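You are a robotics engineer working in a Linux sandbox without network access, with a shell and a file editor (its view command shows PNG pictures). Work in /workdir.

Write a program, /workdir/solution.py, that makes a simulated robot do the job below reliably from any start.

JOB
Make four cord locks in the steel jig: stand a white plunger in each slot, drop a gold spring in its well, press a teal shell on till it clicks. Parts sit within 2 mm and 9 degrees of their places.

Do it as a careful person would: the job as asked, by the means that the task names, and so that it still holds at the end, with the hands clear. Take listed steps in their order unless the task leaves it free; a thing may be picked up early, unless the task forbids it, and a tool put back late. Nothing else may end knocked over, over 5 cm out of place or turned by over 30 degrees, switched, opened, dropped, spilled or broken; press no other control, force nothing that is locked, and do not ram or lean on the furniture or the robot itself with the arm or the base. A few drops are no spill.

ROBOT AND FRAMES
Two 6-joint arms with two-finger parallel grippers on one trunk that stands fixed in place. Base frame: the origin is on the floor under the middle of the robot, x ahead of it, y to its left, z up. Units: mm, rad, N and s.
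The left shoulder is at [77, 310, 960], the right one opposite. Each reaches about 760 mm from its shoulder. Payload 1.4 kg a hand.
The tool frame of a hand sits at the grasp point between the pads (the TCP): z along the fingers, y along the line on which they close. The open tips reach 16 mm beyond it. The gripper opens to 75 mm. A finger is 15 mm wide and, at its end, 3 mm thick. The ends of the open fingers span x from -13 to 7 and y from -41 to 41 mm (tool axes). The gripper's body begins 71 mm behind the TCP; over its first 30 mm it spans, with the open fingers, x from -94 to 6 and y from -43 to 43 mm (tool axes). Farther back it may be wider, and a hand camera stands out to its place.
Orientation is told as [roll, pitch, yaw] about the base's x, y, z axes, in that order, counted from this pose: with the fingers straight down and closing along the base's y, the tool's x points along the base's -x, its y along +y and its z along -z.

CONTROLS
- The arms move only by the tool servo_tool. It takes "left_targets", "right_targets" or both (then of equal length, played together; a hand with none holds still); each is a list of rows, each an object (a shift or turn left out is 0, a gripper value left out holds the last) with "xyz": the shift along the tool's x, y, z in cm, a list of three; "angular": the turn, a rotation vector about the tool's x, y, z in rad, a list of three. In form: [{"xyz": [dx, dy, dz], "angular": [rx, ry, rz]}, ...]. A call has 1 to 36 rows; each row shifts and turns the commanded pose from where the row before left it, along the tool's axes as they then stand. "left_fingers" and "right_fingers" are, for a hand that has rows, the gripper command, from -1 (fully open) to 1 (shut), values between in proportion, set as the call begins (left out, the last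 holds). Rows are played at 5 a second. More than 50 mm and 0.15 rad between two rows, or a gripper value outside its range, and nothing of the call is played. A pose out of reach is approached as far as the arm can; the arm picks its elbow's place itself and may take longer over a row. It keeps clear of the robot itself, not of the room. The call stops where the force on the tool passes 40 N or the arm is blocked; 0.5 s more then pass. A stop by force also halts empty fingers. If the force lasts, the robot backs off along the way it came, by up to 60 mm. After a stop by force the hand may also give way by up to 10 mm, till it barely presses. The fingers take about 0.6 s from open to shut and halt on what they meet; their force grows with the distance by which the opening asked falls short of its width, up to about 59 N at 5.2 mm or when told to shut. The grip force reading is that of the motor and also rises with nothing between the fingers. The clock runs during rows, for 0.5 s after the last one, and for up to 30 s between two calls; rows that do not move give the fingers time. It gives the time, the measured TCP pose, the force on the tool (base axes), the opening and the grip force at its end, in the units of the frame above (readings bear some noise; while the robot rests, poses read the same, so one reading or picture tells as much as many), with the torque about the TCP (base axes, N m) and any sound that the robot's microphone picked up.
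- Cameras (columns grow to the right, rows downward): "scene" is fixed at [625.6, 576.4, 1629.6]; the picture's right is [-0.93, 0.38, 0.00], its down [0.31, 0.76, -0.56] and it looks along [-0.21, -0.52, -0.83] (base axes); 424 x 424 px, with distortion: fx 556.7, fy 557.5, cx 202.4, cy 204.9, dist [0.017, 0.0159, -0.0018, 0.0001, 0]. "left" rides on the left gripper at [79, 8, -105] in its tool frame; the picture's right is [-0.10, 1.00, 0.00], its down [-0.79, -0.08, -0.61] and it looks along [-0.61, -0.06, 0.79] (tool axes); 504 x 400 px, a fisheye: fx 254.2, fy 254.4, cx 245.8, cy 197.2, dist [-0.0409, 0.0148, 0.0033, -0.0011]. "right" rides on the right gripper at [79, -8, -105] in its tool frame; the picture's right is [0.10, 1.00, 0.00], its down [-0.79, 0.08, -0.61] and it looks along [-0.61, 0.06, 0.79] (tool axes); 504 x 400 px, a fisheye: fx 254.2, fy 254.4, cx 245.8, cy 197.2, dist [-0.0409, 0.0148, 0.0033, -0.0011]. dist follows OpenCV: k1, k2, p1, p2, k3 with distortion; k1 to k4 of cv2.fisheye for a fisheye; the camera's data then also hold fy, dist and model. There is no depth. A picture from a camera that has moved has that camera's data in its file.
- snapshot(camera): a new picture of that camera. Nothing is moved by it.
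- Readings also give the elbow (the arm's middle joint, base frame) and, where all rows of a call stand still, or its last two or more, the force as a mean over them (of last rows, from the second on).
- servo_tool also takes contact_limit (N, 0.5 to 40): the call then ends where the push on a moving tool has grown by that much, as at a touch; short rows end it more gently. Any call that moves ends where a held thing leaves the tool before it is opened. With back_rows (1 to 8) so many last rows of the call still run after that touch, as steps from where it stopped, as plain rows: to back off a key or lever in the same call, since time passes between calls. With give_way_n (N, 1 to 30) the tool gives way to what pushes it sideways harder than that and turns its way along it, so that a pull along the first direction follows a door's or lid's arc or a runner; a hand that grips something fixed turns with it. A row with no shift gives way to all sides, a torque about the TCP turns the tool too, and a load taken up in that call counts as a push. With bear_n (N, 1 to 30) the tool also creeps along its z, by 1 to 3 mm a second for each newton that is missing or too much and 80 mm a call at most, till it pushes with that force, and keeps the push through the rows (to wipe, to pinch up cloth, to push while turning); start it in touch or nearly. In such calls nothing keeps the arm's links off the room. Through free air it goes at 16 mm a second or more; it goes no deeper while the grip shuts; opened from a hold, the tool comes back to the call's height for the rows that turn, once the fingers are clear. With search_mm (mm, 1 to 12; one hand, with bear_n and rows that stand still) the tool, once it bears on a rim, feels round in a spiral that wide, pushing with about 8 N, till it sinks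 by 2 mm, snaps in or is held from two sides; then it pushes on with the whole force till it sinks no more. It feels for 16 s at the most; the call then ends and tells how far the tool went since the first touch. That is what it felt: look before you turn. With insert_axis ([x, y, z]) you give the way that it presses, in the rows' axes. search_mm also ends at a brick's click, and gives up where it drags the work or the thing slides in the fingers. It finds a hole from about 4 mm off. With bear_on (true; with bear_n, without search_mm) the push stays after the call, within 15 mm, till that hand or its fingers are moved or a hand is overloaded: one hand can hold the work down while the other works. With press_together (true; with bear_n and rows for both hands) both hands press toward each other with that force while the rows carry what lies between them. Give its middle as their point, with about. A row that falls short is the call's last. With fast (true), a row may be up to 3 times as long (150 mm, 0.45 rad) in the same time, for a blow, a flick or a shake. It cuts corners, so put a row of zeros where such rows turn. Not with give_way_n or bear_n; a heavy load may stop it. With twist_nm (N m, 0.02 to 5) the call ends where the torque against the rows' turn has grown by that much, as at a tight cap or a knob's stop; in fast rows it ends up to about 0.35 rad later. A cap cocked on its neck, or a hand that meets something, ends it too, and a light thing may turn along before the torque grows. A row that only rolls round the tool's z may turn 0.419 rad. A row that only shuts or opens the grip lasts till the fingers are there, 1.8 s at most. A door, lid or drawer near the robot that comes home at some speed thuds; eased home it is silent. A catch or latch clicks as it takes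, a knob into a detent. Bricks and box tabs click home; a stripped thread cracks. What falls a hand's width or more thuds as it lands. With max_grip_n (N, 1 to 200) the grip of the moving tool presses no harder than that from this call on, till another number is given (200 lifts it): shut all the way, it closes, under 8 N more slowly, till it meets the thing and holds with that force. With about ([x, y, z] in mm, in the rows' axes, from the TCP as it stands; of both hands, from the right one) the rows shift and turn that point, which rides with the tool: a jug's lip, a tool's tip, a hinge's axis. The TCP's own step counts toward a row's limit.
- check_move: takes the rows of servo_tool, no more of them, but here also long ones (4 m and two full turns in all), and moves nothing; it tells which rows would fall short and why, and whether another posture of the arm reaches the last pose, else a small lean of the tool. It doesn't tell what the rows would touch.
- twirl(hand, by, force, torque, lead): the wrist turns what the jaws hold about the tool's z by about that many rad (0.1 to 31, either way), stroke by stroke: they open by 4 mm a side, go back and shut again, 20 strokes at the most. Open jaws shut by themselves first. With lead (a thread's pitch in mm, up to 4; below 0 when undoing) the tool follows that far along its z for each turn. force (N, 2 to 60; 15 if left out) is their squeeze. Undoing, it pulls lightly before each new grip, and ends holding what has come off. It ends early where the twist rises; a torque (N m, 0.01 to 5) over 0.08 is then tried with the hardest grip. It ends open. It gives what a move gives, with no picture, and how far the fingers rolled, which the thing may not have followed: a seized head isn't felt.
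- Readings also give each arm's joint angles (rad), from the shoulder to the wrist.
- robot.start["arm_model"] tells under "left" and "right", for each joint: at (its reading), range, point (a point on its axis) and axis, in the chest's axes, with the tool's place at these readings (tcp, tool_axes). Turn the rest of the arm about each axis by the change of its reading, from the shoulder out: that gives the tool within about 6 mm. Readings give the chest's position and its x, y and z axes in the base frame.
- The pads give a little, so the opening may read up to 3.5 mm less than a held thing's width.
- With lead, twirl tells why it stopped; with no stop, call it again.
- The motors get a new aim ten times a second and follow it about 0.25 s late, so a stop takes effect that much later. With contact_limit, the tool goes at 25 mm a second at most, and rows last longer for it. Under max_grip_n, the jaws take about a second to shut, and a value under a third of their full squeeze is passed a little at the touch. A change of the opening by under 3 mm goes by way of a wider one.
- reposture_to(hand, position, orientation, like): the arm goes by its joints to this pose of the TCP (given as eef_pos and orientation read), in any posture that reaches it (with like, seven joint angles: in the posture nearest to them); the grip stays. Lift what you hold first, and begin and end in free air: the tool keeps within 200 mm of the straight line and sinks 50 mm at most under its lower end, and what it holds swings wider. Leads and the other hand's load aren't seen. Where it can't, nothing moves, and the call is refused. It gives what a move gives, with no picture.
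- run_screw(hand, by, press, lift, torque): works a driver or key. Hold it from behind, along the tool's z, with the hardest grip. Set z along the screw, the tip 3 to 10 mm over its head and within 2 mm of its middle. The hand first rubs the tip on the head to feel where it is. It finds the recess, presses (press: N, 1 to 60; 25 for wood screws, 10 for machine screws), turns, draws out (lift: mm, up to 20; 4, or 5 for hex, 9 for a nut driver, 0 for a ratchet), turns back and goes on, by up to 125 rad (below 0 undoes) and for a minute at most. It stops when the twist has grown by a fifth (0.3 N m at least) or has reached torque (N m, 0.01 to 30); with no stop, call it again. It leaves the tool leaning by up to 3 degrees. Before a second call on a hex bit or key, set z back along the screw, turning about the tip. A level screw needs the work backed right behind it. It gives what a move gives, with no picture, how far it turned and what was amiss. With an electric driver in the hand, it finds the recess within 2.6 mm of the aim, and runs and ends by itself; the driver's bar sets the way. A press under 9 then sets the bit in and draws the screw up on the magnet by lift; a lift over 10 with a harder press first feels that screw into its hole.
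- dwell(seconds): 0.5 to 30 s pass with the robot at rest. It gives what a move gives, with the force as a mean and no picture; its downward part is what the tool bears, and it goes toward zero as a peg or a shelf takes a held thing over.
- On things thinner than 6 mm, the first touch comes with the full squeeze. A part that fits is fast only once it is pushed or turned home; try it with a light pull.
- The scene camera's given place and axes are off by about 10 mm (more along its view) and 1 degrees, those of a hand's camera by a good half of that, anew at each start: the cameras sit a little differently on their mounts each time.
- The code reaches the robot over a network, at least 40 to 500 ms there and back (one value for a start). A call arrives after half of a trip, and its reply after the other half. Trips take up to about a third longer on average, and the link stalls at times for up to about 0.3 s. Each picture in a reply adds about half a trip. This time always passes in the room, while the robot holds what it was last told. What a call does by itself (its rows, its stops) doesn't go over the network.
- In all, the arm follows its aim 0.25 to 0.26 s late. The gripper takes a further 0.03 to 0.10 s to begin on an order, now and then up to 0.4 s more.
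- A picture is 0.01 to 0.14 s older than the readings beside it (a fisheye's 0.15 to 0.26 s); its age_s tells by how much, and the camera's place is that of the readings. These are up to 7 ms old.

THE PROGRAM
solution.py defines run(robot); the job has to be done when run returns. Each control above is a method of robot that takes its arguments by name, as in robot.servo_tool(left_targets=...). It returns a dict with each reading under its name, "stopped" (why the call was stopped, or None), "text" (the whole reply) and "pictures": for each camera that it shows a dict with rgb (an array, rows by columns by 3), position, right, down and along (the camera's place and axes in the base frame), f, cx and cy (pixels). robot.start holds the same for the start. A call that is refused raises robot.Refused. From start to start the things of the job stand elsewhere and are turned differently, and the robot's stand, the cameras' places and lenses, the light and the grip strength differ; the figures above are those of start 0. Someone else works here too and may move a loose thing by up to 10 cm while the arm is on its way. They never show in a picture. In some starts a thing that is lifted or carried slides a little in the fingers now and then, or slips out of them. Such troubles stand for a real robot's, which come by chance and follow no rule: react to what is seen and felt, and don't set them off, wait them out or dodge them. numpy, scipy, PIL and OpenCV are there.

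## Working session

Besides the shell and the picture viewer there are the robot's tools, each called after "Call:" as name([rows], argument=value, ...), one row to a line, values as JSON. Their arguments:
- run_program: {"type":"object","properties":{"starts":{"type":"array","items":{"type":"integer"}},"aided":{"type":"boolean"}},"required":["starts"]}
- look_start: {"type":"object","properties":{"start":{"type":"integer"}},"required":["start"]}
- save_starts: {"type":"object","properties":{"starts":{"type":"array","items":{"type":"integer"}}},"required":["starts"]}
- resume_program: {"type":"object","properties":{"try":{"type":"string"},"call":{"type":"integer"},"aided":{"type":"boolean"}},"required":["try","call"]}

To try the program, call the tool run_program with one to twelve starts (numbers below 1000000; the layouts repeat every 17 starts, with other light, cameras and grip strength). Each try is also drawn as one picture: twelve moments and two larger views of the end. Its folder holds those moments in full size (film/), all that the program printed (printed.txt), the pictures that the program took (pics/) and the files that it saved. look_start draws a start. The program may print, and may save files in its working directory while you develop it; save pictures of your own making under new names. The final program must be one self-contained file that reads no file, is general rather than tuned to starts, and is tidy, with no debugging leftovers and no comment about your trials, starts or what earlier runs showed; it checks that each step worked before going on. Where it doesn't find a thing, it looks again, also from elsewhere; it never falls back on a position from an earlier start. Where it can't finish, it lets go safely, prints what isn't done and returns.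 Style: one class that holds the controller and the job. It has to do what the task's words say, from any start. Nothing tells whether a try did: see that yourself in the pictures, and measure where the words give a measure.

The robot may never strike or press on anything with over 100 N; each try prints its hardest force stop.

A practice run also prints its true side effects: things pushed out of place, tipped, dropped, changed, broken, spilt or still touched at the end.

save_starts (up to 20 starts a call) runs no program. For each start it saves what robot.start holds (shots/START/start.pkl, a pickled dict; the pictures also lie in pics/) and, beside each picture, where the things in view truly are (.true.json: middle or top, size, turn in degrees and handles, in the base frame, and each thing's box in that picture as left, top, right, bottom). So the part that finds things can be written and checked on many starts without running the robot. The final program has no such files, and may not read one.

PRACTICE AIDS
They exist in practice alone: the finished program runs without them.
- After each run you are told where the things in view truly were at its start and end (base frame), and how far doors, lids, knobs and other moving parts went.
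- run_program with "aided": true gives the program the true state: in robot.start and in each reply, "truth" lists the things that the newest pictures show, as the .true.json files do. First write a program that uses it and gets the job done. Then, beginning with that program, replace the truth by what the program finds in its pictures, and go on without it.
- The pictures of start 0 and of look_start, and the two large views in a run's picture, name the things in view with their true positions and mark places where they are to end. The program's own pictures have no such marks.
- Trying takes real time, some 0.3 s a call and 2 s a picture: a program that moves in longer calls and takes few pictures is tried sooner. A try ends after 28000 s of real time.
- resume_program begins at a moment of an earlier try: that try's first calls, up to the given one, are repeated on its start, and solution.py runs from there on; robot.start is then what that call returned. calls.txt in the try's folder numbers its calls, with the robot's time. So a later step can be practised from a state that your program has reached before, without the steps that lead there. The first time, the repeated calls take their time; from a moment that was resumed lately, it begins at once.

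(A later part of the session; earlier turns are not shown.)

```bash
cd /workdir; cat src/a_head.py src/b_core.py
```

```text
"""Assemble four cord locks in the steel jig, guided by the hand cameras.

Lengths are in mm and angles in rad. A pose is a pair (position, 3x3 axes). "Read" poses are what
the motors report; "true" poses are the filter's estimate of where the hand really is.
"""
from contextlib import suppress
from functools import cache, partial
from itertools import permutations, product
from types import SimpleNamespace

import cv2
import numpy as np
from scipy import ndimage
from scipy.spatial import Delaunay
from scipy.spatial.transform import Rotation

HANDS = ("left", "right")
SIDE = {"left": 1.0, "right": -1.0}
JOINTS = [0, 1, 3, 4, 5, 6]
UP = np.array([0.0, 0.0, 1.0])
BOX = np.array([[-0.5, -0.5, 0.0], [0.5, 0.5, 1.0]])  # corners of a unit box that stands on the origin
FINGERS_DOWN = np.diag([-1.0, 1.0, -1.0])
MAX_OPENING = 75.0
TIP = 16.0  # how far the fingertips reach beyond the TCP
GRIP = np.array([1.0, 0.0, 13.0])  # the point between the fingertips by which a part is held
LAG = 1.5  # how far over its command the tool comes to rest in free air
TRAVEL = 128.0  # height of the TCP over the table between fixtures
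TILT = SimpleNamespace(least=-0.58, easy=0.17, most=0.93)  # beyond these ends the gripper meets the table
TILTS = (TILT.least, -0.35, -0.15, 0.0, TILT.easy, 0.26, 0.35, 0.44, 0.53, 0.61, 0.68, 0.76, 0.84)  # tilting lengthens the reach
TRUNK = SimpleNamespace(low=160.0, high=135.0, step=100.0)  # the least x of the gripper, under and over a step in height
ELBOW = SimpleNamespace(least=0.55, travel=0.8, good=1.05)  # a nearly straight arm is unsteady
TABLE_GUESS = 740.0  # only the starting value of the filter

# Length, width, height, and the places of the slots or pockets.
POCKETS = [(x, y) for x in (-30.0, 30.0) for y in (-24.0, 24.0)]
FIXTURES = {
    "jig": (188.0, 44.0, 20.6, [(x, 0.0) for x in (-69.0, -23.0, 23.0, 69.0)]),
    "plunger": (110.0, 84.0, 18.0, POCKETS),
    "spring": (140.0, 30.0, 18.0, [(x, 0.0) for x in (-54.0, -18.0, 18.0, 54.0)]),
    "shell": (110.0, 84.0, 18.0, POCKETS),
}

# Length, width and height of a part, and the depth of its pocket.
PARTS = {"plunger": (26.0, 6.0, 19.0, 6.0), "spring": (4.0, 4.0, 16.0, 6.0), "shell": (35.0, 11.0, 24.0, 7.0)}
SEATED = {"plunger": -5.5, "spring": 2.4, "shell": 0.2}  # height of a fitted part's foot over the jig's top
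ENTRY = {"plunger": 0.0, "spring": 13.5, "shell": 18.4}  # the same height where it begins to go on
RELEASE = {"plunger": -5.5, "spring": 10.0, "shell": 0.2}  # and where it is let go
# Where a part is held, over its foot: by its faces, and by its ends, where the fingers must pass its round shoulders.
GRIP_HEIGHT = {"plunger": (14.0, 14.0), "spring": (13.5, 13.5), "shell": (18.0, 15.0)}
# By how much the fingers open wider than a part and are set off its middle: as a rule, then where space is tight.
LEEWAYS = ((11.0, 0.0), (11.0, 4.5), (11.0, -4.5), (4.0, 0.0), (4.0, 4.5), (4.0, -4.5))
REGRIP = 1.5  # the cost of setting a part down and gripping it anew
# Aims at a slot, ahead of the hand and to its side, in the order in which they are tried.
PECKS = ((0, 0), (0, 0), (1.5, 0), (0, 1), (0, -1), (-1.5, 0), (3, 0), (-3, 0), (0, 2), (0, -2), (4.5, 0), (-4.5, 0))

# How square a part's outline is, the radius of its rim, and its dark openings: for each the way that
# it faces, its middle, and two steps from there to the lighter material around it.
SHAPES = {
    "plunger": (4.5, 0.7, [((0, y, 0), (x, 3 * y, 3.4), (4.6, 0, 0), (0, 0, 4.6)) for x in (-7.3, 7.3) for y in (-1, 1)]
                + [((0, 0, 1), (0, 0, 9.0), (4.5, 0, 0), (7, 0, 0))]),
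    "spring": (6.0, 0.5, []),
    "shell": (2.6, 4.0, [((0, y, 0), (x, 5 * y, 0), (5.2, 0, 0), (0, 0, 5.2)) for x in (-7.3, 7.3) for y in (-1, 1)]
              + [((0, y, 0), (0, 5 * y, z), (2.5, 0, 0), (3.5, 0, 0)) for z in (-5.5, -7.5) for y in (-1, 1)]
              + [((0, 0, -1), (x, 0, -11), (0, 4.8, 0), (4, 4.8, 0)) for x in (-6, 0, 6)]),
}
EDGE_TRUST = {"plunger": 0.9, "spring": 0.15, "shell": 0.4}  # how much a loose part's outline counts beside its colour
LIKENESS = {"plunger": 1.2, "spring": 0.3, "shell": 0.8}  # the score from which pictures show a part
SEEN = {"spring": 0.2, "shell": 0.6}  # the same for one picture of a fitted part; a plunger is checked by its depth
PATIENCE = 16  # steps that are spent on one part

FLIPS = np.outer([0, np.pi], np.eye(6)[5])  # a trial pose as it is, and with head and foot exchanged
CHART = 900  # the charts of the table reach this far ahead and to either side
CLUTTER = 80.0  # the greatest height that is allowed for other things on the table

# Places (x, y, z) and headings from which the left hand looks over the table; the right one mirrors them.
LOOKOUTS = ((300, 280, 900, 0.2), (400, 200, 880, 0.0), (330, 60, 880, -0.5), (260, 60, 900, 0.3))
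MORE_LOOKOUTS = ((470, 200, 900, -0.5), (480, 290, 900, 0.0), (470, 80, 900, 0.3), (400, 340, 900, -0.8),
                 (350, 180, 900, 0.8), (280, 180, 900, -0.8), (420, 0, 900, -0.9), (450, 160, 950, 0.0))
SLOT = (28.5, 8.5)  # mouth of a slot in the jig
SIGHT = 480.0  # farthest distance at which a fixture is measured

# A fixture's top edges, foot edges and slot edges: their weights, and by how many pixels blur and
# glare may shift them outward, all alike and side by side.
EDGE_WEIGHT = (1.0, 0.1, 0.5)
EDGE_BIAS = ((0.4, 0.15), (0.5, 0.5), (0.5, 0.4))

# Filter state: for each arm its camera mount, joint offsets, sag and a local remainder;
# then x, y and yaw of each fixture, and the table's height.
ARM_SPREAD = np.r_[[2.0] * 3, [0.008] * 3, [0.03] * 6, [0.01] * 4, [0.8] * 3, [0.004] * 3]
ARM_STATE = {"left": np.arange(0, 22), "right": np.arange(22, 44)}
FIXTURE_STATE = {name: np.arange(44 + 3 * i, 47 + 3 * i) for i, name in enumerate(FIXTURES)}
TABLE_STATE = 56


def turn(vector):
    """Rotation matrix of a rotation vector."""
    return cv2.Rodrigues(np.asarray(vector, float))[0]


def turn_of(matrix):
    """Rotation vector of a rotation matrix."""
    return Rotation.from_matrix(matrix).as_rotvec()


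def tool_axes(heading, tilt=0.0):
    """Fingers down, the camera looking toward heading, the tips swung that way by tilt."""
    return turn(heading * UP) @ turn([0.0, -tilt, 0.0]) @ FINGERS_DOWN


def grip_pose(point, heading, tilt):
    """The tool's pose that has its gripping point here."""
    axes = tool_axes(heading, tilt)
    return point - axes @ GRIP, axes


def raised(pose, height):
    return pose[0] + height * UP, pose[1]


def unit(vectors):
    return vectors / (np.linalg.norm(vectors, axis=-1, keepdims=True) + 1e-12)


def compose(frame, pose):
    """A pose that is told in a frame, in that frame's own surroundings."""
    return frame[0] + frame[1] @ pose[0], frame[1] @ pose[1]


def relative(pose, frame):
    """A pose told in another pose's frame."""
    return frame[1].T @ (pose[0] - frame[0]), frame[1].T @ pose[1]


def distance(pose, other):
    """How far apart two poses are, with a turn counted at a lever of 200 mm."""
    return np.linalg.norm(pose[0] - other[0]) + 200 * np.linalg.norm(turn_of(pose[1] @ other[1].T))


def outline(length, width, step=4.0):
    """Points on a level rectangle about the origin, with their tangents and outward normals."""
    points, tangents, normals = [], [], []
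    for axis, half, offset in ((0, length / 2, width / 2), (1, width / 2, length / 2)):
        for sign in (-1.0, 1.0):
            tangent, normal = np.eye(3)[axis], sign * np.eye(3)[1 - axis]
            for along in np.linspace(2 - half, half - 2, max(2, int(2 * half / step))):
                points.append(along * tangent + offset * normal)
                tangents.append(tangent)
                normals.append(normal)
    return np.array(points), np.array(tangents), np.array(normals)


@cache
def part_shape(name, count=20):
    """A part as a flat ring with tangents, widened by a ball and by a thickness, and the points of its openings."""
    (length, width, height, _), (squareness, rounding, openings) = PARTS[name], SHAPES[name]
    angles = np.linspace(0, 2 * np.pi, 2000)
    curve = np.c_[np.cos(angles), 0 * angles, np.sin(angles)]
    curve = np.sign(curve) * np.abs(curve) ** (2 / squareness) * (np.array([length, width, height]) / 2 - rounding)
    way = np.cumsum(np.linalg.norm(np.diff(curve, axis=0), axis=1))
    index = np.searchsorted(way, (np.arange(count) + 0.5) * way[-1] / count)
    marks = [(facing, middle, *np.add(middle, steps), *np.subtract(middle, steps)) for facing, middle, *steps in openings]
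    return (curve[index], unit(curve[index + 1] - curve[index]), rounding, np.array([0, width / 2 - rounding, 0]),
            np.reshape(marks, (-1, 6, 3)))


def extent(name, direction):
    """How far a part reaches from its middle in a direction that is told in its own axes."""
    ring, _, rounding, flat, _ = part_shape(name)
    return (ring @ direction).max() + abs(flat @ direction) + rounding


def heading_of(vector):
    return np.arctan2(vector[1], vector[0])


def trial_pose(trial):
    """The pose of a trial, which holds a part's middle, then its yaw, lean and spin."""
    return trial[:3], Rotation.from_euler("ZXY", trial[3:]).as_matrix()


def finger_thickness(z):
    """Thickness of a finger's front face at the tool's z."""
    return np.interp(z, [-55.0, -13.0, TIP], [24.4, 6.5, 1.3])


def finger_back(z):
    """The tool's x of a finger's sloping back at the tool's z; its front is at 7."""
    return np.interp(z, [-71.0, TIP], [-94.0, -6.0])


@cache
def gripper_shape(opening):
    """Points on the fingers, the gripper's body and its camera, with a margin that grows outward."""
    fingers = [(x, sign * (opening / 2 + y), z) for z in np.r_[TIP:-14:-3, -20:-72:-10]
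               for x in np.linspace(finger_back(z), 7, 7) for y in (0, finger_thickness(z) + 0.7) for sign in (-1, 1)]
    body = product(np.linspace(-98, 8, 8), np.linspace(-46, 46, 11), (-51, -71, -105))
    camera = [(x, y, z) for x, z in ((30, -105), (50, -105), (66, -92), (79, -92), (90, -105), (92, -118))
              for y in np.linspace(-24, 24, 7)]
    return np.array([*fingers, *body, *camera]) * [1.04, 1.04, 1.0]


def sample(image, pixels):
    """Bilinear samples of an image at an array of (column, row) pairs."""
    flat = np.asarray(pixels, np.float32).reshape(-1, pixels.shape[-2], 2)
    values = cv2.remap(image, flat[..., 0], flat[..., 1], cv2.INTER_LINEAR, borderMode=cv2.BORDER_REPLICATE)
    return values.reshape(pixels.shape[:-1] + image.shape[2:])


def edge_field(image, blur):
    """Doubled direction of the colour edges as two channels; weak edges count less."""
    smooth = cv2.GaussianBlur(image, (0, 0), blur)
    gx, gy = (cv2.Sobel(smooth, cv2.CV_32F, dx, 1 - dx) / 8 for dx in (1, 0))
    xx, yy, xy = (gx * gx).sum(-1), (gy * gy).sum(-1), (gx * gy).sum(-1)
    return np.stack([xx - yy, 2 * xy], -1) / (xx + yy + 30.0)[..., None]


def part_colour(name, colours, plate):
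    """Which of these colours may be the named part's, seen against a plate of that colour."""
    red, green, blue = np.moveaxis(colours * (plate.mean() + 20) / (plate + 20), -1, 0)
    if name == "shell":
        return (green > 1.3 * red + 10) & (blue > red + 8) & (green > 0.8 * blue)
    if name == "spring":
        return (green > 1.25 * blue + 8) & (red > 0.9 * green) & (green > 0.68 * red)
    return (np.minimum(red, blue) > plate.mean() + 20) & (blue > 0.7 * red)


class Setback(Exception):
    """A step that did not work out."""
    steps = 1


class Impasse(Setback):
    """A setback that is unlikely to pass by trying again."""
    steps = 4


class CordLockJob:
    def __init__(self, robot):
        self.robot = robot
        self.reading = robot.start
        self.arms = {hand: self.build_arm(hand) for hand in HANDS}
        self.state = np.zeros(TABLE_STATE + 1)
        self.state[TABLE_STATE] = TABLE_GUESS
        self.spread = np.diag(np.r_[ARM_SPREAD, ARM_SPREAD, np.ones(12), 6.0] ** 2)
        self.found, self.overviews = set(), []
        self.clutter = self.relief = None
        self.stages = [0] * 4
        self.stock = {name: [0, 1, 2, 3] for name in PARTS}
        self.stray = None  # about where a part is that is in no pocket, slot or hand
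        self.setbacks, self.random = 0, np.random.default_rng(0)

    # ---------------------------------------------------------------- kinematics

    def build_arm(self, hand):
        start = self.robot.start
        model, chest = start["arm_model"][hand], np.array(start["chest position"])
        arm = SimpleNamespace(
            at=np.array(model["at"])[JOINTS], limits=np.array(model["range"])[JOINTS],
            points=np.array(model["point"])[JOINTS] + chest, axes=unit(np.array(model["axis"])[JOINTS]),
            tool=(np.array(model["tcp"]) + chest, Rotation.from_matrix(np.array(model["tool_axes"]).T).as_matrix()))
        (tcp, axes), joint_axes, arm.upright = self.chain(arm, np.array([0, 0, 1, 1, 1, 0]) * np.pi / 2)
        arm.limits[2, 0] = ELBOW.least
        arm.signs = np.sign([joint_axes[0, 2], joint_axes[4, 0], joint_axes[5, 2]])
        arm.wrist = axes.T @ (np.r_[arm.upright[5, :2], arm.upright[4, 2]] - tcp)
        arm.held = arm.last_view = None
        arm.command = position, axes = self.read_pose(hand)
        picture = start["pictures"][hand]
        camera_axes = Rotation.from_matrix(np.array([picture[key] for key in ("right", "down", "along")]).T)
        arm.mount = axes.T @ (picture["position"] - position), axes.T @ camera_axes.as_matrix()
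        return arm

    @staticmethod
    def chain(arm, angles):
        """The tool's pose at these joint angles, with each joint's axis and a point on it."""
        axes, shift, joint_axes, points = np.eye(3), np.zeros(3), [], []
        for axis, point, change in zip(arm.axes, arm.points, angles - arm.at):
            joint_axes.append(axes @ axis)
            points.append(axes @ point + shift)
            step = turn(axis * change)
            shift, axes = shift + axes @ (point - step @ point), axes @ step
        return (axes @ arm.tool[0] + shift, axes @ arm.tool[1]), np.array(joint_axes), np.array(points)

    def solve(self, hand, pose):
        """Joint angles for a pose, and the margin (rad) to the nearest limit; below 0 if out of reach."""
        arm = self.arms[hand]
        base, shoulder, elbow, wrist, knuckle = arm.upright[:5]
        centre = pose[0] + pose[1] @ arm.wrist - base
        azimuth = np.arctan2(centre[1], centre[0])
        pitch, roll, spin = Rotation.from_matrix(turn(-azimuth * UP) @ pose[1] @ FINGERS_DOWN).as_euler("YXZ")
        drop, forearm = wrist[2] - knuckle[2], wrist - elbow
        out = np.hypot(*centre[:2]) - (shoulder[0] - base[0]) + drop * np.sin(pitch)
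        up = centre[2] + base[2] - shoulder[2] + drop * np.cos(pitch)
        upper, lower = elbow[2] - shoulder[2], np.linalg.norm(forearm)
        cosine = (out ** 2 + up ** 2 - upper ** 2 - lower ** 2) / (2 * upper * lower)
        bend = np.arccos(np.clip(cosine, -1, 1))
        lean = np.arctan2(out, up) - np.arctan2(lower * np.sin(bend), upper + lower * np.cos(bend))
        fold = bend + np.arctan2(forearm[2], forearm[0])
        angles = np.array([azimuth * arm.signs[0], lean, fold, np.pi + pitch - lean - fold,
                           np.pi / 2 + roll * arm.signs[1], spin * arm.signs[2]])
        return angles, np.min(np.r_[angles - arm.limits[:, 0], arm.limits[:, 1] - angles]) - 0.03 - max(0.0, cosine - 1)

    def read_pose(self, hand):
        axes = Rotation.from_euler("xyz", self.reading[hand + "_orientation"]).as_matrix() @ FINGERS_DOWN
        return np.array(self.reading[hand + "_eef_pos"], float), axes

    def posture(self, hand, read):
        """Joint angles of a read pose, and the weight's leverage on the four joints that sag."""
        angles = self.solve(hand, read)[0]
        (tcp, axes), joint_axes, points = self.chain(self.arms[hand], angles)
        weights = ((points[2], 1.5, 2), (points[3], 1.0, 3), (tcp + axes @ [-44.0, 0.0, -120.0], 1.0, 6))
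        levers = [sum(mass * (centre - points[j]) for centre, mass, link in weights if link > j) for j in range(1, 5)]
        return angles, (np.cross(levers, -UP) * joint_axes[1:5]).sum(1) / 100

    def tool_at(self, hand, posture, state):
        """True pose of the tool in a posture, for one value of the filter's state."""
        errors = state[ARM_STATE[hand]]
        angles = posture[0] + errors[6:12] + np.r_[0, errors[12:16] * posture[1], 0]
        position, axes = compose(self.chain(self.arms[hand], angles)[0], (errors[:3], turn(errors[3:6])))
        return position + errors[16:19], turn(errors[19:22]) @ axes

    def camera_at(self, hand, posture, state):
        return compose(self.tool_at(hand, posture, state), self.arms[hand].mount)

    def true_pose(self, hand, read=None):
        return self.tool_at(hand, self.posture(hand, read or self.read_pose(hand)), self.state)

    def read_for(self, hand, true):
        """What the motors will read when the tool truly has this pose."""
        read = true
        for _ in range(4):
            position, axes = self.true_pose(hand, read)
            model_position, model_axes = self.chain(self.arms[hand], self.solve(hand, read)[0])[0]
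            read = model_position + true[0] - position, true[1] @ axes.T @ model_axes
        return read

    # ---------------------------------------------------------------- fixtures

    def fixture_pose(self, name, state=None):
        """Middle of a fixture's top face, and its axes."""
        state = self.state if state is None else state
        x, y, yaw = state[FIXTURE_STATE[name]]
        return np.array([x, y, state[TABLE_STATE] + FIXTURES[name][2]]), turn(yaw * UP)

    def seat(self, name, index, height=0.0):
        """The point this high over the mouth of a slot or pocket."""
        centre, axes = self.fixture_pose(name)
        return centre + axes @ np.r_[FIXTURES[name][3][index], height]

    def loosen(self, name, shift, angle):
        """Allow for a fixture having been nudged."""
        index = FIXTURE_STATE[name]
        self.spread[index, index] += np.array([shift, shift, angle]) ** 2
```

```bash
cd /workdir; cat src/f_motion.py src/g_plan.py
```

```text
    # ---------------------------------------------------------------- motion

    def play(self, hand, poses, opening=None, rest=1, **options):
        """Lead a hand through read poses, then let it rest."""
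        arm, rows = self.arms[hand], []
        for before, after in zip([arm.command] + poses, poses):
            shift, axes = relative(after, before)
            rows.append({"xyz": (shift / 10).tolist(), "angular": turn_of(axes).tolist()})
        options[hand + "_targets"] = rows + [{"xyz": [0.0, 0.0, 0.0]}] * rest
        if opening is not None:
            options[hand + "_fingers"] = float(np.clip(1 - 2 * opening / MAX_OPENING, -1, 1))
        self.reading = self.robot.servo_tool(**options)
        arm.command = poses[-1] if poses else arm.command
        if self.reading["stopped"] or distance(arm.command, self.read_pose(hand)) > 35:
            arm.command = self.read_pose(hand)
        if arm.held and opening is None and self.reading[hand + "_opening"] < 1.0:
            self.stray, arm.held = self.foot(hand), None
            raise Setback(f"a part slipped out of the {hand} hand")
        if self.reading["stopped"] and poses:
            raise Setback(f"the {hand} arm was stopped: {self.reading['stopped']}")

    def route(self, hand, goal, step=40.0):
        """Read poses from the last command to a goal: straight if near, else by the joints; a long way ends slowly."""
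        arm, start = self.arms[hand], self.arms[hand].command
        first, last = self.solve(hand, start)[0], self.solve(hand, goal)[0]
        swing, shift = turn_of(start[1].T @ goal[1]), goal[0] - start[0]
        parts = np.linspace(0, 1, 2 + int(distance(start, goal) / min(step / 6, 2.5)))
        poses = [(start[0] + shift * part, start[1] @ turn(swing * part)) for part in parts]
        if np.abs(last - first).max() > 0.3 and (np.linalg.norm(shift[:2]) > 30 or np.linalg.norm(swing) > 0.3):
            for k in range(1, len(parts) - 1):
                position, axes = self.chain(arm, first + (last - first) * parts[k])[0]
                poses[k] = np.r_[position[:2], poses[k][0][2]], axes
        bends = np.abs(np.diff([self.solve(hand, pose)[0] for pose in poses], axis=0)).max(1)
        effort = np.cumsum([max(np.linalg.norm(a[0] - b[0]) / step, np.linalg.norm(turn_of(a[1].T @ b[1])) / 0.11, bend / 0.13)
                            for a, b, bend in zip(poses, poses[1:], bends)])
        marks = np.linspace(0, effort[-1], int(effort[-1]) + 2)[1:]
        if distance(start, goal) > 25 and step > 10:
            marks = np.r_[marks[:-1], effort[-1] - np.array([0.4, 0.12, 0.0]) * marks[0]]
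        return [poses[1 + min(np.searchsorted(effort, mark), len(effort) - 1)] for mark in marks]

    def go(self, hand, true, step=40.0, rest=2, **options):
        """Move to a true pose."""
        goal = self.read_for(hand, true)
        if self.solve(hand, goal)[1] < -0.03:
            raise Setback(f"a pose is out of the {hand} arm's reach")
        poses = self.route(hand, goal, step)
        while len(poses) > 32:
            self.play(hand, poses[:24], rest=0)
            poses = poses[24:]
        self.play(hand, poses, rest=rest, **options)
        if rest:  # the robot tacitly cuts a command short that would bring the arm too near to itself
            arm, position = self.arms[hand], self.read_pose(hand)[0]
            arm.command = position + np.clip(arm.command[0] - position, [-3.0, -3.0, -LAG], [3.0, 3.0, -LAG]), arm.command[1]

    def shift(self, hand, vector, step=5.0, **options):
        """Shift a hand's command along a straight line."""
        position, axes = self.arms[hand].command
        count = int(np.linalg.norm(vector) / step) + 1
        self.play(hand, [(position + vector * k / count, axes) for k in range(1, count + 1)], **options)

    def steer(self, hand, true):
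        """Shift the command by what the tool lacks of a true pose."""
        if self.push(hand) > 12:
            raise Setback(f"something is in the {hand} hand's way")
        goal = self.read_for(hand, true)
        position = self.arms[hand].command[0] + goal[0] - self.read_pose(hand)[0]
        self.play(hand, self.route(hand, (position, goal[1]), 5.0), rest=0)

    def lower(self, hand, true):
        """Sink to a true pose in short steps. The wrist takes out the sideways miss, as it sticks less than the arm."""
        arm = self.arms[hand]
        for _ in range(10):
            miss = np.clip(true[0] - self.true_pose(hand)[0], -2.5, 2.5)
            if miss[2] > -0.6 or self.push(hand) > 6:
                return
            _, axes, points = self.chain(arm, self.solve(hand, arm.command)[0])
            slopes = np.cross(axes[3:5], arm.command[0] - points[3:5])
            bends = 0.8 * np.linalg.solve(slopes.T[:2], miss[:2])
            position = arm.command[0] + bends @ slopes + miss[2] * UP
            self.play(hand, [(position, turn(bends @ axes[3:5]) @ arm.command[1])], rest=0)

    def approach(self, hand, target, observe):
        """Come down onto a pose that moves with what is observed on the way."""
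        self.steer(hand, raised(target(), 11.0))
        self.lower(hand, raised(target(), 5.0))
        observe()
        self.lower(hand, target())

    def study(self, hand, name):
        """Look at a fixture, and once more after a rest if the picture does not match."""
        if name not in (view := self.look(hand, name)).matched:
            self.play(hand, [], rest=5)
            view = self.look(hand, name)
        return view

    def watch(self, hand, name):
        if name not in self.study(hand, name).matched:
            raise Setback(f"the {name} fixture is not where it was")

    def overhead(self, hand, true):
        """The pose at travelling height over a true pose, drawn in as far as the reach requires."""
        position = np.r_[true[0][:2], self.state[TABLE_STATE] + TRAVEL]
        inward = unit((self.arms[hand].upright[0] - position) * [1, 1, 0])
        for _ in range(30):
            angles, margin = self.solve(hand, self.read_for(hand, (position, true[1])))
            if angles[2] > ELBOW.travel and margin > -0.02:
                break
            position = position + 3 * inward
        return position, true[1]

    def rise(self, hand):
        """Leave a fixture upward."""
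        if self.true_pose(hand)[0][2] < self.state[TABLE_STATE] + TRAVEL - 15:
            self.shift(hand, 25 * UP, step=13.0, rest=0)
            self.go(hand, self.overhead(hand, self.true_pose(hand)), rest=0)

    def park(self, hand):
        home = np.array([260.0, 460.0 * SIDE[hand], 980.0]), tool_axes(0.0)
        if distance(home, self.true_pose(hand)) > 80:
            self.rise(hand)
            self.go(hand, home, rest=0)

    def make_room(self, hand):
        for other in HANDS:
            if other != hand:
                self.park(other)

    # ---------------------------------------------------------------- planning

    def yaw(self, name):
        return self.state[FIXTURE_STATE[name]][2]

    def pose_of(self, part):
        """A part's middle and axes; one in a pocket goes with its holder."""
        if part.pocket is None:
            return trial_pose(part.trial)
        return trial_pose(self.standing_trial(part.name, part.name, part.pocket, -PARTS[part.name][3]))

    def strain(self, hand, pose, opening):
        """How awkward a true pose is; infinite where it is out of reach or a known thing is in the way."""
        if self.solve(hand, pose)[1] < -0.45 or self.overlap(pose, opening) > 1:
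            return np.inf
        read, points = self.read_for(hand, pose), pose[0] + gripper_shape(opening) @ pose[1].T
        (angles, margin), heights = self.solve(hand, read), points[:, 2] - self.state[TABLE_STATE]
        margin = min(margin, self.solve(hand, raised(read, 30.0))[1])
        if margin < 0 or np.any((points + read[0] - pose[0])[:, 0] < np.where(heights < TRUNK.step, TRUNK.low, TRUNK.high)):
            return np.inf
        intrusion = (self.charted(self.clutter, points) - heights - 1).max()
        cost = 2 * max(0.0, 0.1 - margin) + 2 * max(0.0, ELBOW.good - angles[2]) ** 2 + 0.02 * abs(angles[5])
        return cost + (10 + intrusion / 4 if intrusion > 0 else 0.0)

    def stance(self, name, hand, endwise, tilt, slot):
        """The cost and the heading, told from the jig's yaw, of the best way to hold a part in a slot."""
        point, opening = self.seat("jig", slot, RELEASE[name] + GRIP_HEIGHT[name][endwise]), PARTS[name][not endwise] + 4
        turns = np.arange(8) * np.pi / 4 if name == "spring" else np.array([0.0, np.pi]) + endwise * np.pi / 2
        return min((self.strain(hand, grip_pose(point, self.yaw("jig") + angle, tilt), opening), angle) for angle in turns)

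    def grips(self, name, pose, leeways=LEEWAYS[:1]):
        """The ways to take a part with this pose, each with its cost and the tilt that would stand the part upright."""
        (centre, axes), height, grips = pose, PARTS[name][2], []
        sides = [turn(angle * UP)[:, 1] for angle in np.arange(0, 2 * np.pi, np.pi / (4 if name == "spring" else 2))]
        for closing, (room, shift), tilt in product(sides + [UP, -UP], leeways, TILTS):
            if abs(axes[2] @ closing) > 0.4:
                continue
            heading, span = heading_of(axes @ closing) - np.pi / 2, PARTS[name][np.argmax(np.abs(closing))]
            ahead, own = turn(heading * UP)[:, 0], axes
            if name == "spring" and ahead @ axes[:, 2] < -0.7:  # either end may be its head
                own = axes * [1, -1, -1]
            lean = 0.0 if closing[2] else np.arctan2(ahead @ own[:, 2], own[2, 2])
            endwise = name != "spring" and bool(abs(closing[0]) > 0.9)
            level = centre[2] + extent(name, axes[2]) - height + GRIP_HEIGHT[name][endwise]
            tool = grip_pose(np.r_[(centre + (10 - height / 2) * own[:, 2] + shift * ahead)[:2], level], heading, tilt)
            lift = self.overlap(tool, span + room)
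            tool = raised(tool, lift)
            edge = np.linspace([-6, 0, TIP], [7, 0, TIP], 14) @ tool[1].T + tool[0] - centre
            edge = edge[edge[:, 2] < edge[:, 2].min() + 1.5]
            if lift > 0.5 and edge[:, 2].min() > -1.2 or np.abs(edge @ ahead).min() > 0.6 * extent(name, ahead @ axes) + 0.3:
                continue
            cost = 2 * (tilt - TILT.easy) ** 2 + 0.3 * endwise + abs(closing[2]) + 0.1 * (leeways[0][0] - room + abs(shift))
            grips += [SimpleNamespace(
                hand=hand, endwise=endwise, tilt=tilt, upright=tilt + lean, span=span, opening=span + room, low=lift > 0.5,
                direct=axes[2, 2] > 0.9999 and tilt >= TILT.easy and not shift,
                hold=relative((centre, own), tool), pose=relative(tool, pose),
                cost=cost + self.strain(hand, tool, span + room) + self.random.uniform(0, 0.3 * self.setbacks))
                for hand in HANDS]
        return [grip for grip in grips if grip.cost < np.inf]

    def erecting(self, name, pose):
        """The cost of gripping a lying part so that it can be stood upright, even if it lies a little askew."""
        heads = [pose[1][:, 2], -pose[1][:, 2]][:1 + (name == "spring")]
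        return min(max(self.strain(hand, grip_pose(np.r_[pose[0][:2], self.state[TABLE_STATE] + 7.5], heading_of(head) + skew,
                                                   TILT.least), PARTS[name][0] + 11) for skew in (-0.12, 0.12))
                   for hand in HANDS for head in heads)

    def detour(self, name, grips, onward):
        """The cost, the grip and the tool's pose of a good way to set a part on the table, for gripping it anew.

        The part is stood upright where that can be done; else it is laid flat so that the next grip can do so,
        or at least brought into the open.
        """
        spots, found = self.free_spots(), []
        ways = [(grip, tilt, (tool_axes(0.0, tilt) @ grip.hold[1])[2]) for grip in grips
                for tilt in {grip.tilt, np.clip(grip.upright, TILT.least, TILT.most)}]
        stood = [way for way in ways if way[2][2] > 0.995]
        laid = [way for way in ways if (np.hypot(*way[2][:2]) if name == "spring" else abs(way[2][1])) > 0.6]
        moved = [way for way in ways if way[2][2] <= 0.995 and way[1] == way[0].tilt]
        for some, rate in ((stood, onward), (laid, partial(self.erecting, name)), (moved, lambda pose: 20.0)):
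            costs, rated = np.array([grip.cost + 3 * min(abs(up[2]), 1 - up[2]) for grip, _, up in some]), 0
            for attempt in range(3000 if some and len(spots) else 0):
                index = np.argmin(costs + self.random.exponential(0.3 + attempt / 500, len(costs)) * 10)
                (grip, tilt, _), spot = some[index], self.random.choice(spots)
                tool_turn = tool_axes(self.random.uniform(-np.pi, np.pi), tilt)
                offset, axes = compose((0.0, tool_turn), grip.hold)
                centre = spot + extent(name, axes[2]) * UP
                tool = raised((centre - offset, tool_turn), min(5.0, self.overlap((centre - offset, tool_turn), grip.opening)))
                cost = costs[index] + self.strain(grip.hand, tool, grip.opening)
                rated += cost < np.inf
                if cost < np.inf and (cost := cost + rate((centre, axes))) < np.inf:
                    found.append((cost, grip, tool))
                if len(found) >= 12 or rated >= 250:
                    break
            if found:
                break
        return min(found, key=lambda way: way[0], default=(np.inf, None, None))

    def plan(self, parts, slots):
        """The part to take next and its grip; then its slot and the heading there, or else a pose on the table.

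        Parts are paired with slots so that the remaining pairs stay feasible. A stray part comes first.
        """
        name, stance = parts[0].name, cache(partial(self.stance, parts[0].name))

        def direct(grips, slot):
            ways = [(grip, *stance(grip.hand, grip.endwise, grip.tilt, slot)) for grip in grips if grip.direct]
            return min(((grip.cost + cost, grip, angle) for grip, cost, angle in ways),
                       key=lambda way: way[0], default=(np.inf, None, None))

        def onward(pose):
            return direct(self.grips(name, (pose[0], turn(heading_of(pose[1][:, 0]) * UP))), slot)[0]

        self.chart_relief()
        grips = [self.grips(name, self.pose_of(part), LEEWAYS if part.pocket is None else LEEWAYS[:1])
                 for part in parts[:len(slots)]]
        ways = [{slot: direct(some, slot) for slot in slots} for some in grips]
        order = min(permutations(slots, len(ways)),
                    key=lambda order: sum(min(way[slot][0], 3.0) ** 2 for way, slot in zip(ways, order)))
        hardest = np.argsort([-way[slot][0] for way, slot in zip(ways, order)])
        for index in [0] if parts[0].pocket is None else hardest:
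            cost, grip, angle = ways[index][slot := order[index]]
            if cost > REGRIP and (other := self.detour(name, grips[index], onward))[0] + REGRIP < cost:
                return parts[index], other[1], None, other[2]
            if cost < np.inf:
                return parts[index], grip, slot, angle
        raise Impasse(f"no way is found to bring a {name} to the jig")
```

```bash
cd /workdir; cat src/h_steps.py
```

```text
    # ---------------------------------------------------------------- steps

    def survey(self):
        """Place the cameras relative to the fingers, and find all fixtures from several places."""
        starts = {hand: self.make_view(hand, self.robot.start["pictures"][hand]) for hand in HANDS}
        for hand in HANDS:
            self.make_room(hand)
            views = [starts[hand]]
            for x, y, z, heading in LOOKOUTS:
                self.go(hand, (np.array([x, y * SIDE[hand], z]), tool_axes(heading * SIDE[hand], TILT.easy)), opening=12.0)
                views.append(self.snap(hand))
            if not self.calibrate_fingers(views[:2]) and not self.calibrate_fingers(views[2:]):
                raise Setback(f"the {hand} camera does not show the fingers")
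            for view in views:
                self.mask_gripper(view)
                self.overviews.append(self.measure(view))
        for hand in HANDS[::-1]:
            self.seek(hand, set(FIXTURES))
        if missing := set(FIXTURES) - self.found:
            raise Setback(f"fixtures not found: {', '.join(sorted(missing))}")
        self.chart_clutter()

    def seek(self, hand, names):
        """Look over the table from further places, until these fixtures are found."""
        for x, y, z, heading in MORE_LOOKOUTS:
            if names <= self.found:
                return
            self.make_room(hand)
            self.go(hand, (np.array([x, y * SIDE[hand], z]), tool_axes(heading * SIDE[hand], 0.26)))
            self.overviews.append(self.look(hand))

    def travel(self, hand, true, opening=None):
        """Bring a hand over a pose, with the other one out of the way."""
        self.make_room(hand)
        self.rise(hand)
        self.go(hand, self.overhead(hand, true), opening=opening)

    def arrive(self, hand, name, target, opening=None):
        """Travel to over a pose at a fixture; find the fixture anew if it is not there any more."""
        for _ in range(2):
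            self.travel(hand, target(), opening)
            if name in (view := self.study(hand, name)).matched:
                return
            self.found.discard(name)
            if not self.discover(view, name):
                self.seek(hand, {name})
            self.found.add(name)
        raise Setback(f"the {name} fixture is not where it was")

    def pick(self, part, grip):
        """Take a part out of its pocket, or from where it has come to rest."""
        hand, name, loose = grip.hand, part.name, part.pocket is None
        observe = partial(self.look, hand) if loose else partial(self.watch, hand, name)

        def target(over=0.0):
            return raised(compose(self.pose_of(part), grip.pose), over)

        if loose:
            self.travel(hand, target(), grip.opening)
            observe()
        else:
            self.arrive(hand, name, target, grip.opening)
        self.go(hand, target(20.0))
        observe()
        self.approach(hand, partial(target, 3.0 * grip.low), observe)
        if np.linalg.norm(target(3.0 * grip.low)[0] - self.true_pose(hand)[0]) > 4.0:
            raise Setback(f"the {hand} hand does not get to a {name}")
        if grip.low:
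            self.touch_down(hand)
        self.play(hand, [], opening=grip.span + 2.5)
        for _ in range(3):
            self.play(hand, [], opening=0.0, rest=3)
            if not self.reading["stopped"]:
                break
        self.loosen(name, 0.5, 0.005)
        observe()
        position, axes = self.true_pose(hand)
        self.stray = self.pose_of(part)[0]
        if not loose:
            self.stock[name].remove(part.pocket)
        if not max(1.0, grip.span - 3.5) < self.reading[hand + "_opening"] < grip.span + 1.5:
            raise Setback(f"the fingers closed to {self.reading[hand + '_opening']} mm on a {name}")
        tilt = np.arctan2(-axes[2, 0], -axes[2, 2])
        own = tool_axes(0.0, tilt).T @ tool_axes(0.0, grip.tilt) @ grip.hold[1]
        foot = axes.T @ (self.stray - position) * [1, 0, 1] - (PARTS[name][2] / 2 - 0.3) * own[:, 2]
        self.stray, self.arms[hand].held = None, SimpleNamespace(name=name, grip=grip, tilt=tilt, pose=(foot, own))
        self.shift(hand, 15 * UP)
        self.loosen(name, 0.7, 0.007)
        self.look(hand, None if loose else name)

    def foot(self, hand):
        """Where the held part's foot is."""
        return compose(self.true_pose(hand), self.arms[hand].held.pose)[0]

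    def let_go(self, hand):
        """Open the fingers a little, and draw them off upward."""
        if self.arms[hand].held:
            self.stray, self.arms[hand].held = self.foot(hand), None
        self.play(hand, [], opening=self.reading[hand + "_opening"] + 9, rest=3)
        self.shift(hand, 22 * UP)

    def set_down(self, hand, pose):
        """Set the held part on the table."""
        self.travel(hand, pose)
        self.look(hand)
        self.go(hand, raised(pose, 25.0))
        self.steer(hand, raised(pose, 6.0))
        self.touch_down(hand)
        self.let_go(hand)

    def fit_part(self, hand, slot, angle):
        """Bring the held part to a slot of the jig, and fit it there."""
        held = self.arms[hand].held
        name, start = held.name, ENTRY[held.name]

        def target(height, offset=(0.0, 0.0)):
            heading = self.yaw("jig") + angle
            axes = tool_axes(heading, held.tilt)
            return self.seat("jig", slot, height) + turn(heading * UP) @ np.r_[offset, 0] - axes @ held.pose[0], axes

        def sunk():
            return self.foot(hand)[2] - self.seat("jig", slot)[2]

        self.arrive(hand, "jig", partial(target, start))
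        self.go(hand, target(start + 20))
        for offset in PECKS:
            self.watch(hand, "jig")
            self.approach(hand, partial(target, start, offset), partial(self.watch, hand, "jig"))
            done = getattr(self, "fit_" + name)(hand, sunk)
            self.loosen("jig", 0.2, 0.002)
            if done and (name != "spring" or np.linalg.norm((self.foot(hand) - self.seat("jig", slot))[:2]) < 4.0):
                break
            self.shift(hand, (start + 14 - sunk() + self.lead(hand)) * UP)
        else:
            raise Impasse(f"a {name} does not go in at slot {slot + 1}")
        self.let_go(hand)
        if name in SEEN:
            seated = self.standing_trial(name, "jig", slot, SEATED[name])
            sight = self.evidence(self.look(hand, "jig"), name, seated[:3])
            score, trial = self.refine([sight], name, seated[None], [0.8, 0.8, 0.4, 0.03, 0.08, 0.03])
            if score < SEEN[name] or np.linalg.norm((trial - seated)[:2]) > 3.2:
                raise Setback(f"no {name} is seen at slot {slot + 1}")
        self.stray = None
        self.stages[slot] += 1

    def tamp(self, slot):
        """With the fingertips, press home a shell that has fallen onto its plunger; true at a click."""
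        self.chart_relief()
        ways = product(HANDS, (False, True), [tilt for tilt in TILTS if tilt >= TILT.easy])
        _, angle, hand, tilt = min((cost + tilt, angle, hand, tilt) for hand, endwise, tilt in ways
                                   for cost, angle in [self.stance("shell", hand, endwise, tilt, slot)])

        def target(over):
            axes = tool_axes(self.yaw("jig") + angle, tilt)
            return self.seat("jig", slot, PARTS["shell"][2] + over) - axes @ [6.0, 0.0, TIP], axes

        self.arrive(hand, "jig", partial(target, 0.0), opening=2.0)
        self.go(hand, target(28.0))
        self.watch(hand, "jig")
        self.approach(hand, partial(target, 8.0), partial(self.watch, hand, "jig"))
        clicked = self.press(hand, 26.0, 18.0)
        self.shift(hand, (10 + self.lead(hand)) * UP)
        self.loosen("jig", 0.5, 0.005)
        return clicked

    def lead(self, hand):
        """How far the command lies under the tool."""
        return (self.read_pose(hand)[0] - self.arms[hand].command[0])[2]

    def push(self, hand):
        return self.reading[hand + "_contact_force"][2]

    def press(self, hand, way, force):
        """Lower the command by this way at most, until the tool pushes with this force; true at a click."""
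        while way > 0 and self.push(hand) < force and self.lead(hand) < force + 2:
            self.shift(hand, -min(way, 2.0) * UP, rest=0)
            way -= 2.0
            if self.reading.get("heard"):
                return True
        return False

    def wiggle(self, hand, sink, radius):
        """Lower the command along a narrow helix."""
        position, axes = self.arms[hand].command
        parts = np.arange(1, 9) / 8
        circle = np.c_[np.cos(4 * np.pi * parts), np.sin(4 * np.pi * parts), 0 * parts] * radius * (parts < 1)[:, None]
        self.play(hand, [(position + offset - sink * part * UP, axes) for part, offset in zip(parts, circle)])

    def relax(self, hand):
        """Take the push off the tool."""
        self.shift(hand, max(0.0, self.lead(hand) - LAG) * UP)

    def touch_down(self, hand):
        """Lower the tool until it, or what it holds, rests lightly on what lies under it."""
        self.press(hand, 18.0, 4.0)
        if self.push(hand) < 4.0 and self.lead(hand) < 6.0:
            raise Setback(f"the {hand} hand feels nothing under it")
        self.relax(hand)

    def fit_plunger(self, hand, sunk):
        """Lower a plunger into its slot until it stands on the bottom."""
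        self.press(hand, 16.0, 5.0)
        for radius in (1.2, 2.2):
            if sunk() > SEATED["plunger"] + 1.2:
                self.wiggle(hand, 0.5, radius)
                self.press(hand, 8.0, 6.0)
        self.relax(hand)
        self.watch(hand, "jig")
        return sunk() < SEATED["plunger"] + 2.5

    def fit_spring(self, hand, sunk):
        """Lower a spring into the plunger's well, from where it drops the rest of the way."""
        depth = RELEASE["spring"]
        self.press(hand, sunk() - depth + 4.0 - self.lead(hand), 4.0)
        if sunk() > depth:
            self.wiggle(hand, 1.0, 1.5)
            self.press(hand, sunk() - depth + 4.0 - self.lead(hand), 4.0)
        self.watch(hand, "jig")
        return sunk() < depth

    def fit_shell(self, hand, sunk):
        """Slide a shell over plunger and spring, and press until it clicks."""
        clicked = self.press(hand, 30.0, 8.0) or sunk() < 7.0 and self.press(hand, 14.0, 20.0)
        self.relax(hand)
        return clicked

    # ---------------------------------------------------------------- stray parts

    def outlook(self, hand, place, side):
        """The cost and the pose for looking at a place, this far round from the arm's own direction."""
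        heading = heading_of(place - self.arms[hand].upright[0]) + side
        over, ways = np.r_[place[:2], self.state[TABLE_STATE] + 100], []
        for back, tilt in product((15, 60, 110, -25), (TILT.easy, 0.35, 0.53)):
            pose = over - back * turn(heading * UP)[:, 0], tool_axes(heading, tilt)
            ways.append((self.strain(hand, pose, MAX_OPENING) + abs(back - 15) / 100 + tilt, pose))
        return min(ways, key=lambda way: way[0])

    def inspect(self, name, slots, place, radius):
        """Look at a place from several sides; the score and the trial of the likeliest part there."""
        self.chart_relief()
        ways = {hand: [self.outlook(hand, place, side) for side in (-1.5, -0.5, 0.5, 1.5)] for hand in HANDS}
        hand, views = min(HANDS, key=lambda hand: sum(min(cost, 3.0) for cost, _ in ways[hand])), []
        for cost, pose in ways[hand]:
            if cost < 3.0:
                self.make_room(hand)
                self.rise(hand)
                self.go(hand, pose, opening=70.0)
                views.append(self.look(hand))
        if len(views) < 2:
            return 0.0, None
        sights = [self.evidence(view, name, place) for view in views]
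        seeds = [trial[:3] for _, _, trial in self.homes(name, slots) if np.linalg.norm((trial[:3] - place)[:2]) < radius]
        return self.locate(sights, name, seeds + self.candidates(sights, name, place, radius))

    def find(self, name, slots):
        """The trial of the stray part; it is sought where it was last, then farther and farther from there."""
        ring = [self.stray + 150 * turn(sixth * np.pi / 3 * UP)[:, 0] for sixth in range(6)]
        for place in [self.stray, *ring, *(self.fixture_pose(fixture)[0] for fixture in FIXTURES)]:
            score, trial = self.inspect(name, slots, place, 100.0)
            if score > 0.8 * LIKENESS[name] and np.linalg.norm((trial[:3] - place)[:2]) > 40:
                score, trial = self.inspect(name, slots, trial[:3], 20.0)
            if score > LIKENESS[name] or score > 0.6 * LIKENESS[name] and self.home_of(name, slots, trial):
                self.stray = trial[:3]
                return trial
        self.stray = None
        raise Setback(f"a {name} is lost")

    def home_of(self, name, slots, trial):
        """The fixture and the pocket or slot in which a found part stands, if any."""
        for fixture, index, home in self.homes(name, slots):
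            offset, axes = relative(trial_pose(trial), trial_pose(home))
            if name == "spring":  # too little of it shows over a plunger to tell how it stands
                upright = fixture == "jig" or abs(axes[2, 2]) > 0.9
            else:
                upright = (abs(axes[2, 2]) if fixture == "jig" else axes[2, 2]) > 0.9 and abs(axes[0, 0]) > 0.93
            if upright and np.linalg.norm(offset[:2]) < 3 + PARTS[name][1] / 4 and abs(offset[2]) < 6.0:
                return fixture, index
        return None

    def adopt(self, name, fixture, index):
        """Book the stray part in its pocket or slot; false for a shell that does not go home there."""
        if fixture != "jig":
            self.stock[name].append(index)
        elif name != "shell" or self.tamp(index):
            self.stages[index] += 1
        else:
            return False
        self.stray = None
        return True

    def free_hands(self):
        """After a setback, set aside what a hand still holds, and draw the hands off."""
        for hand, arm in self.arms.items():
            if arm.held:
                self.rise(hand)
                self.chart_relief()
                pose = self.detour(arm.held.name, [arm.held.grip], lambda pose: 0.0)[2]
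                if pose is None:
                    self.press(hand, TRAVEL + 20, 4.0)
                    self.let_go(hand)
                else:
                    self.set_down(hand, pose)
            elif self.true_pose(hand)[0][2] < self.state[TABLE_STATE] + TRAVEL / 2:
                self.let_go(hand)

    # ---------------------------------------------------------------- the job

    def advance(self, name, slots):
        """Fit one more part of a kind, or bring it a step nearer to that."""
        parts = [SimpleNamespace(name=name, pocket=pocket) for pocket in self.stock[name]]
        if self.stray is not None:
            trial = self.find(name, slots)
            if (home := self.home_of(name, slots, trial)) and self.adopt(name, *home):
                return
            parts.insert(0, SimpleNamespace(name=name, pocket=None, trial=self.settle(name, trial)))
        part, grip, slot, goal = self.plan(parts, slots)
        self.pick(part, grip)
        if slot is None:
            self.set_down(grip.hand, goal)
        else:
            self.fit_part(grip.hand, slot, goal)

    def complete(self, stage, name):
        """Fit a part of this kind at every slot that is ready for it."""
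        steps = 0
        while (slots := [slot for slot in range(4) if self.stages[slot] == stage]) and (
                self.stock[name] or self.stray is not None or any(arm.held for arm in self.arms.values())):
            try:
                if self.setbacks:
                    self.free_hands()
                self.advance(name, slots)
            except Setback as setback:
                print(f"Setback: {setback}.")
                self.setbacks += 1
                steps += setback.steps
            else:
                steps += 1
            if self.stages.count(stage) < len(slots):
                steps = self.setbacks = 0
            elif steps >= PATIENCE:
                self.free_hands()
                if self.stray is None and self.stock[name]:
                    self.stock[name].pop()
                self.stray, steps = None, 0

    def run(self):
        try:
            self.survey()
            for stage, name in enumerate(PARTS):
                self.complete(stage, name)
        except Exception as error:  # whatever it is, the hands must still let go and draw off
            print(f"Giving up: {error}.")
        for step in (self.free_hands, *(partial(self.park, hand) for hand in HANDS)):
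            with suppress(Setback, self.robot.Refused):
                step()
        for slot, stage in enumerate(self.stages):
            if stage < len(PARTS):
                print(f"Not done: slot {slot + 1} lacks its {', '.join(list(PARTS)[stage:])}.")
        if min(self.stages) == len(PARTS):
            print("All four cord locks are made.")


def run(robot):
    CordLockJob(robot).run()
```

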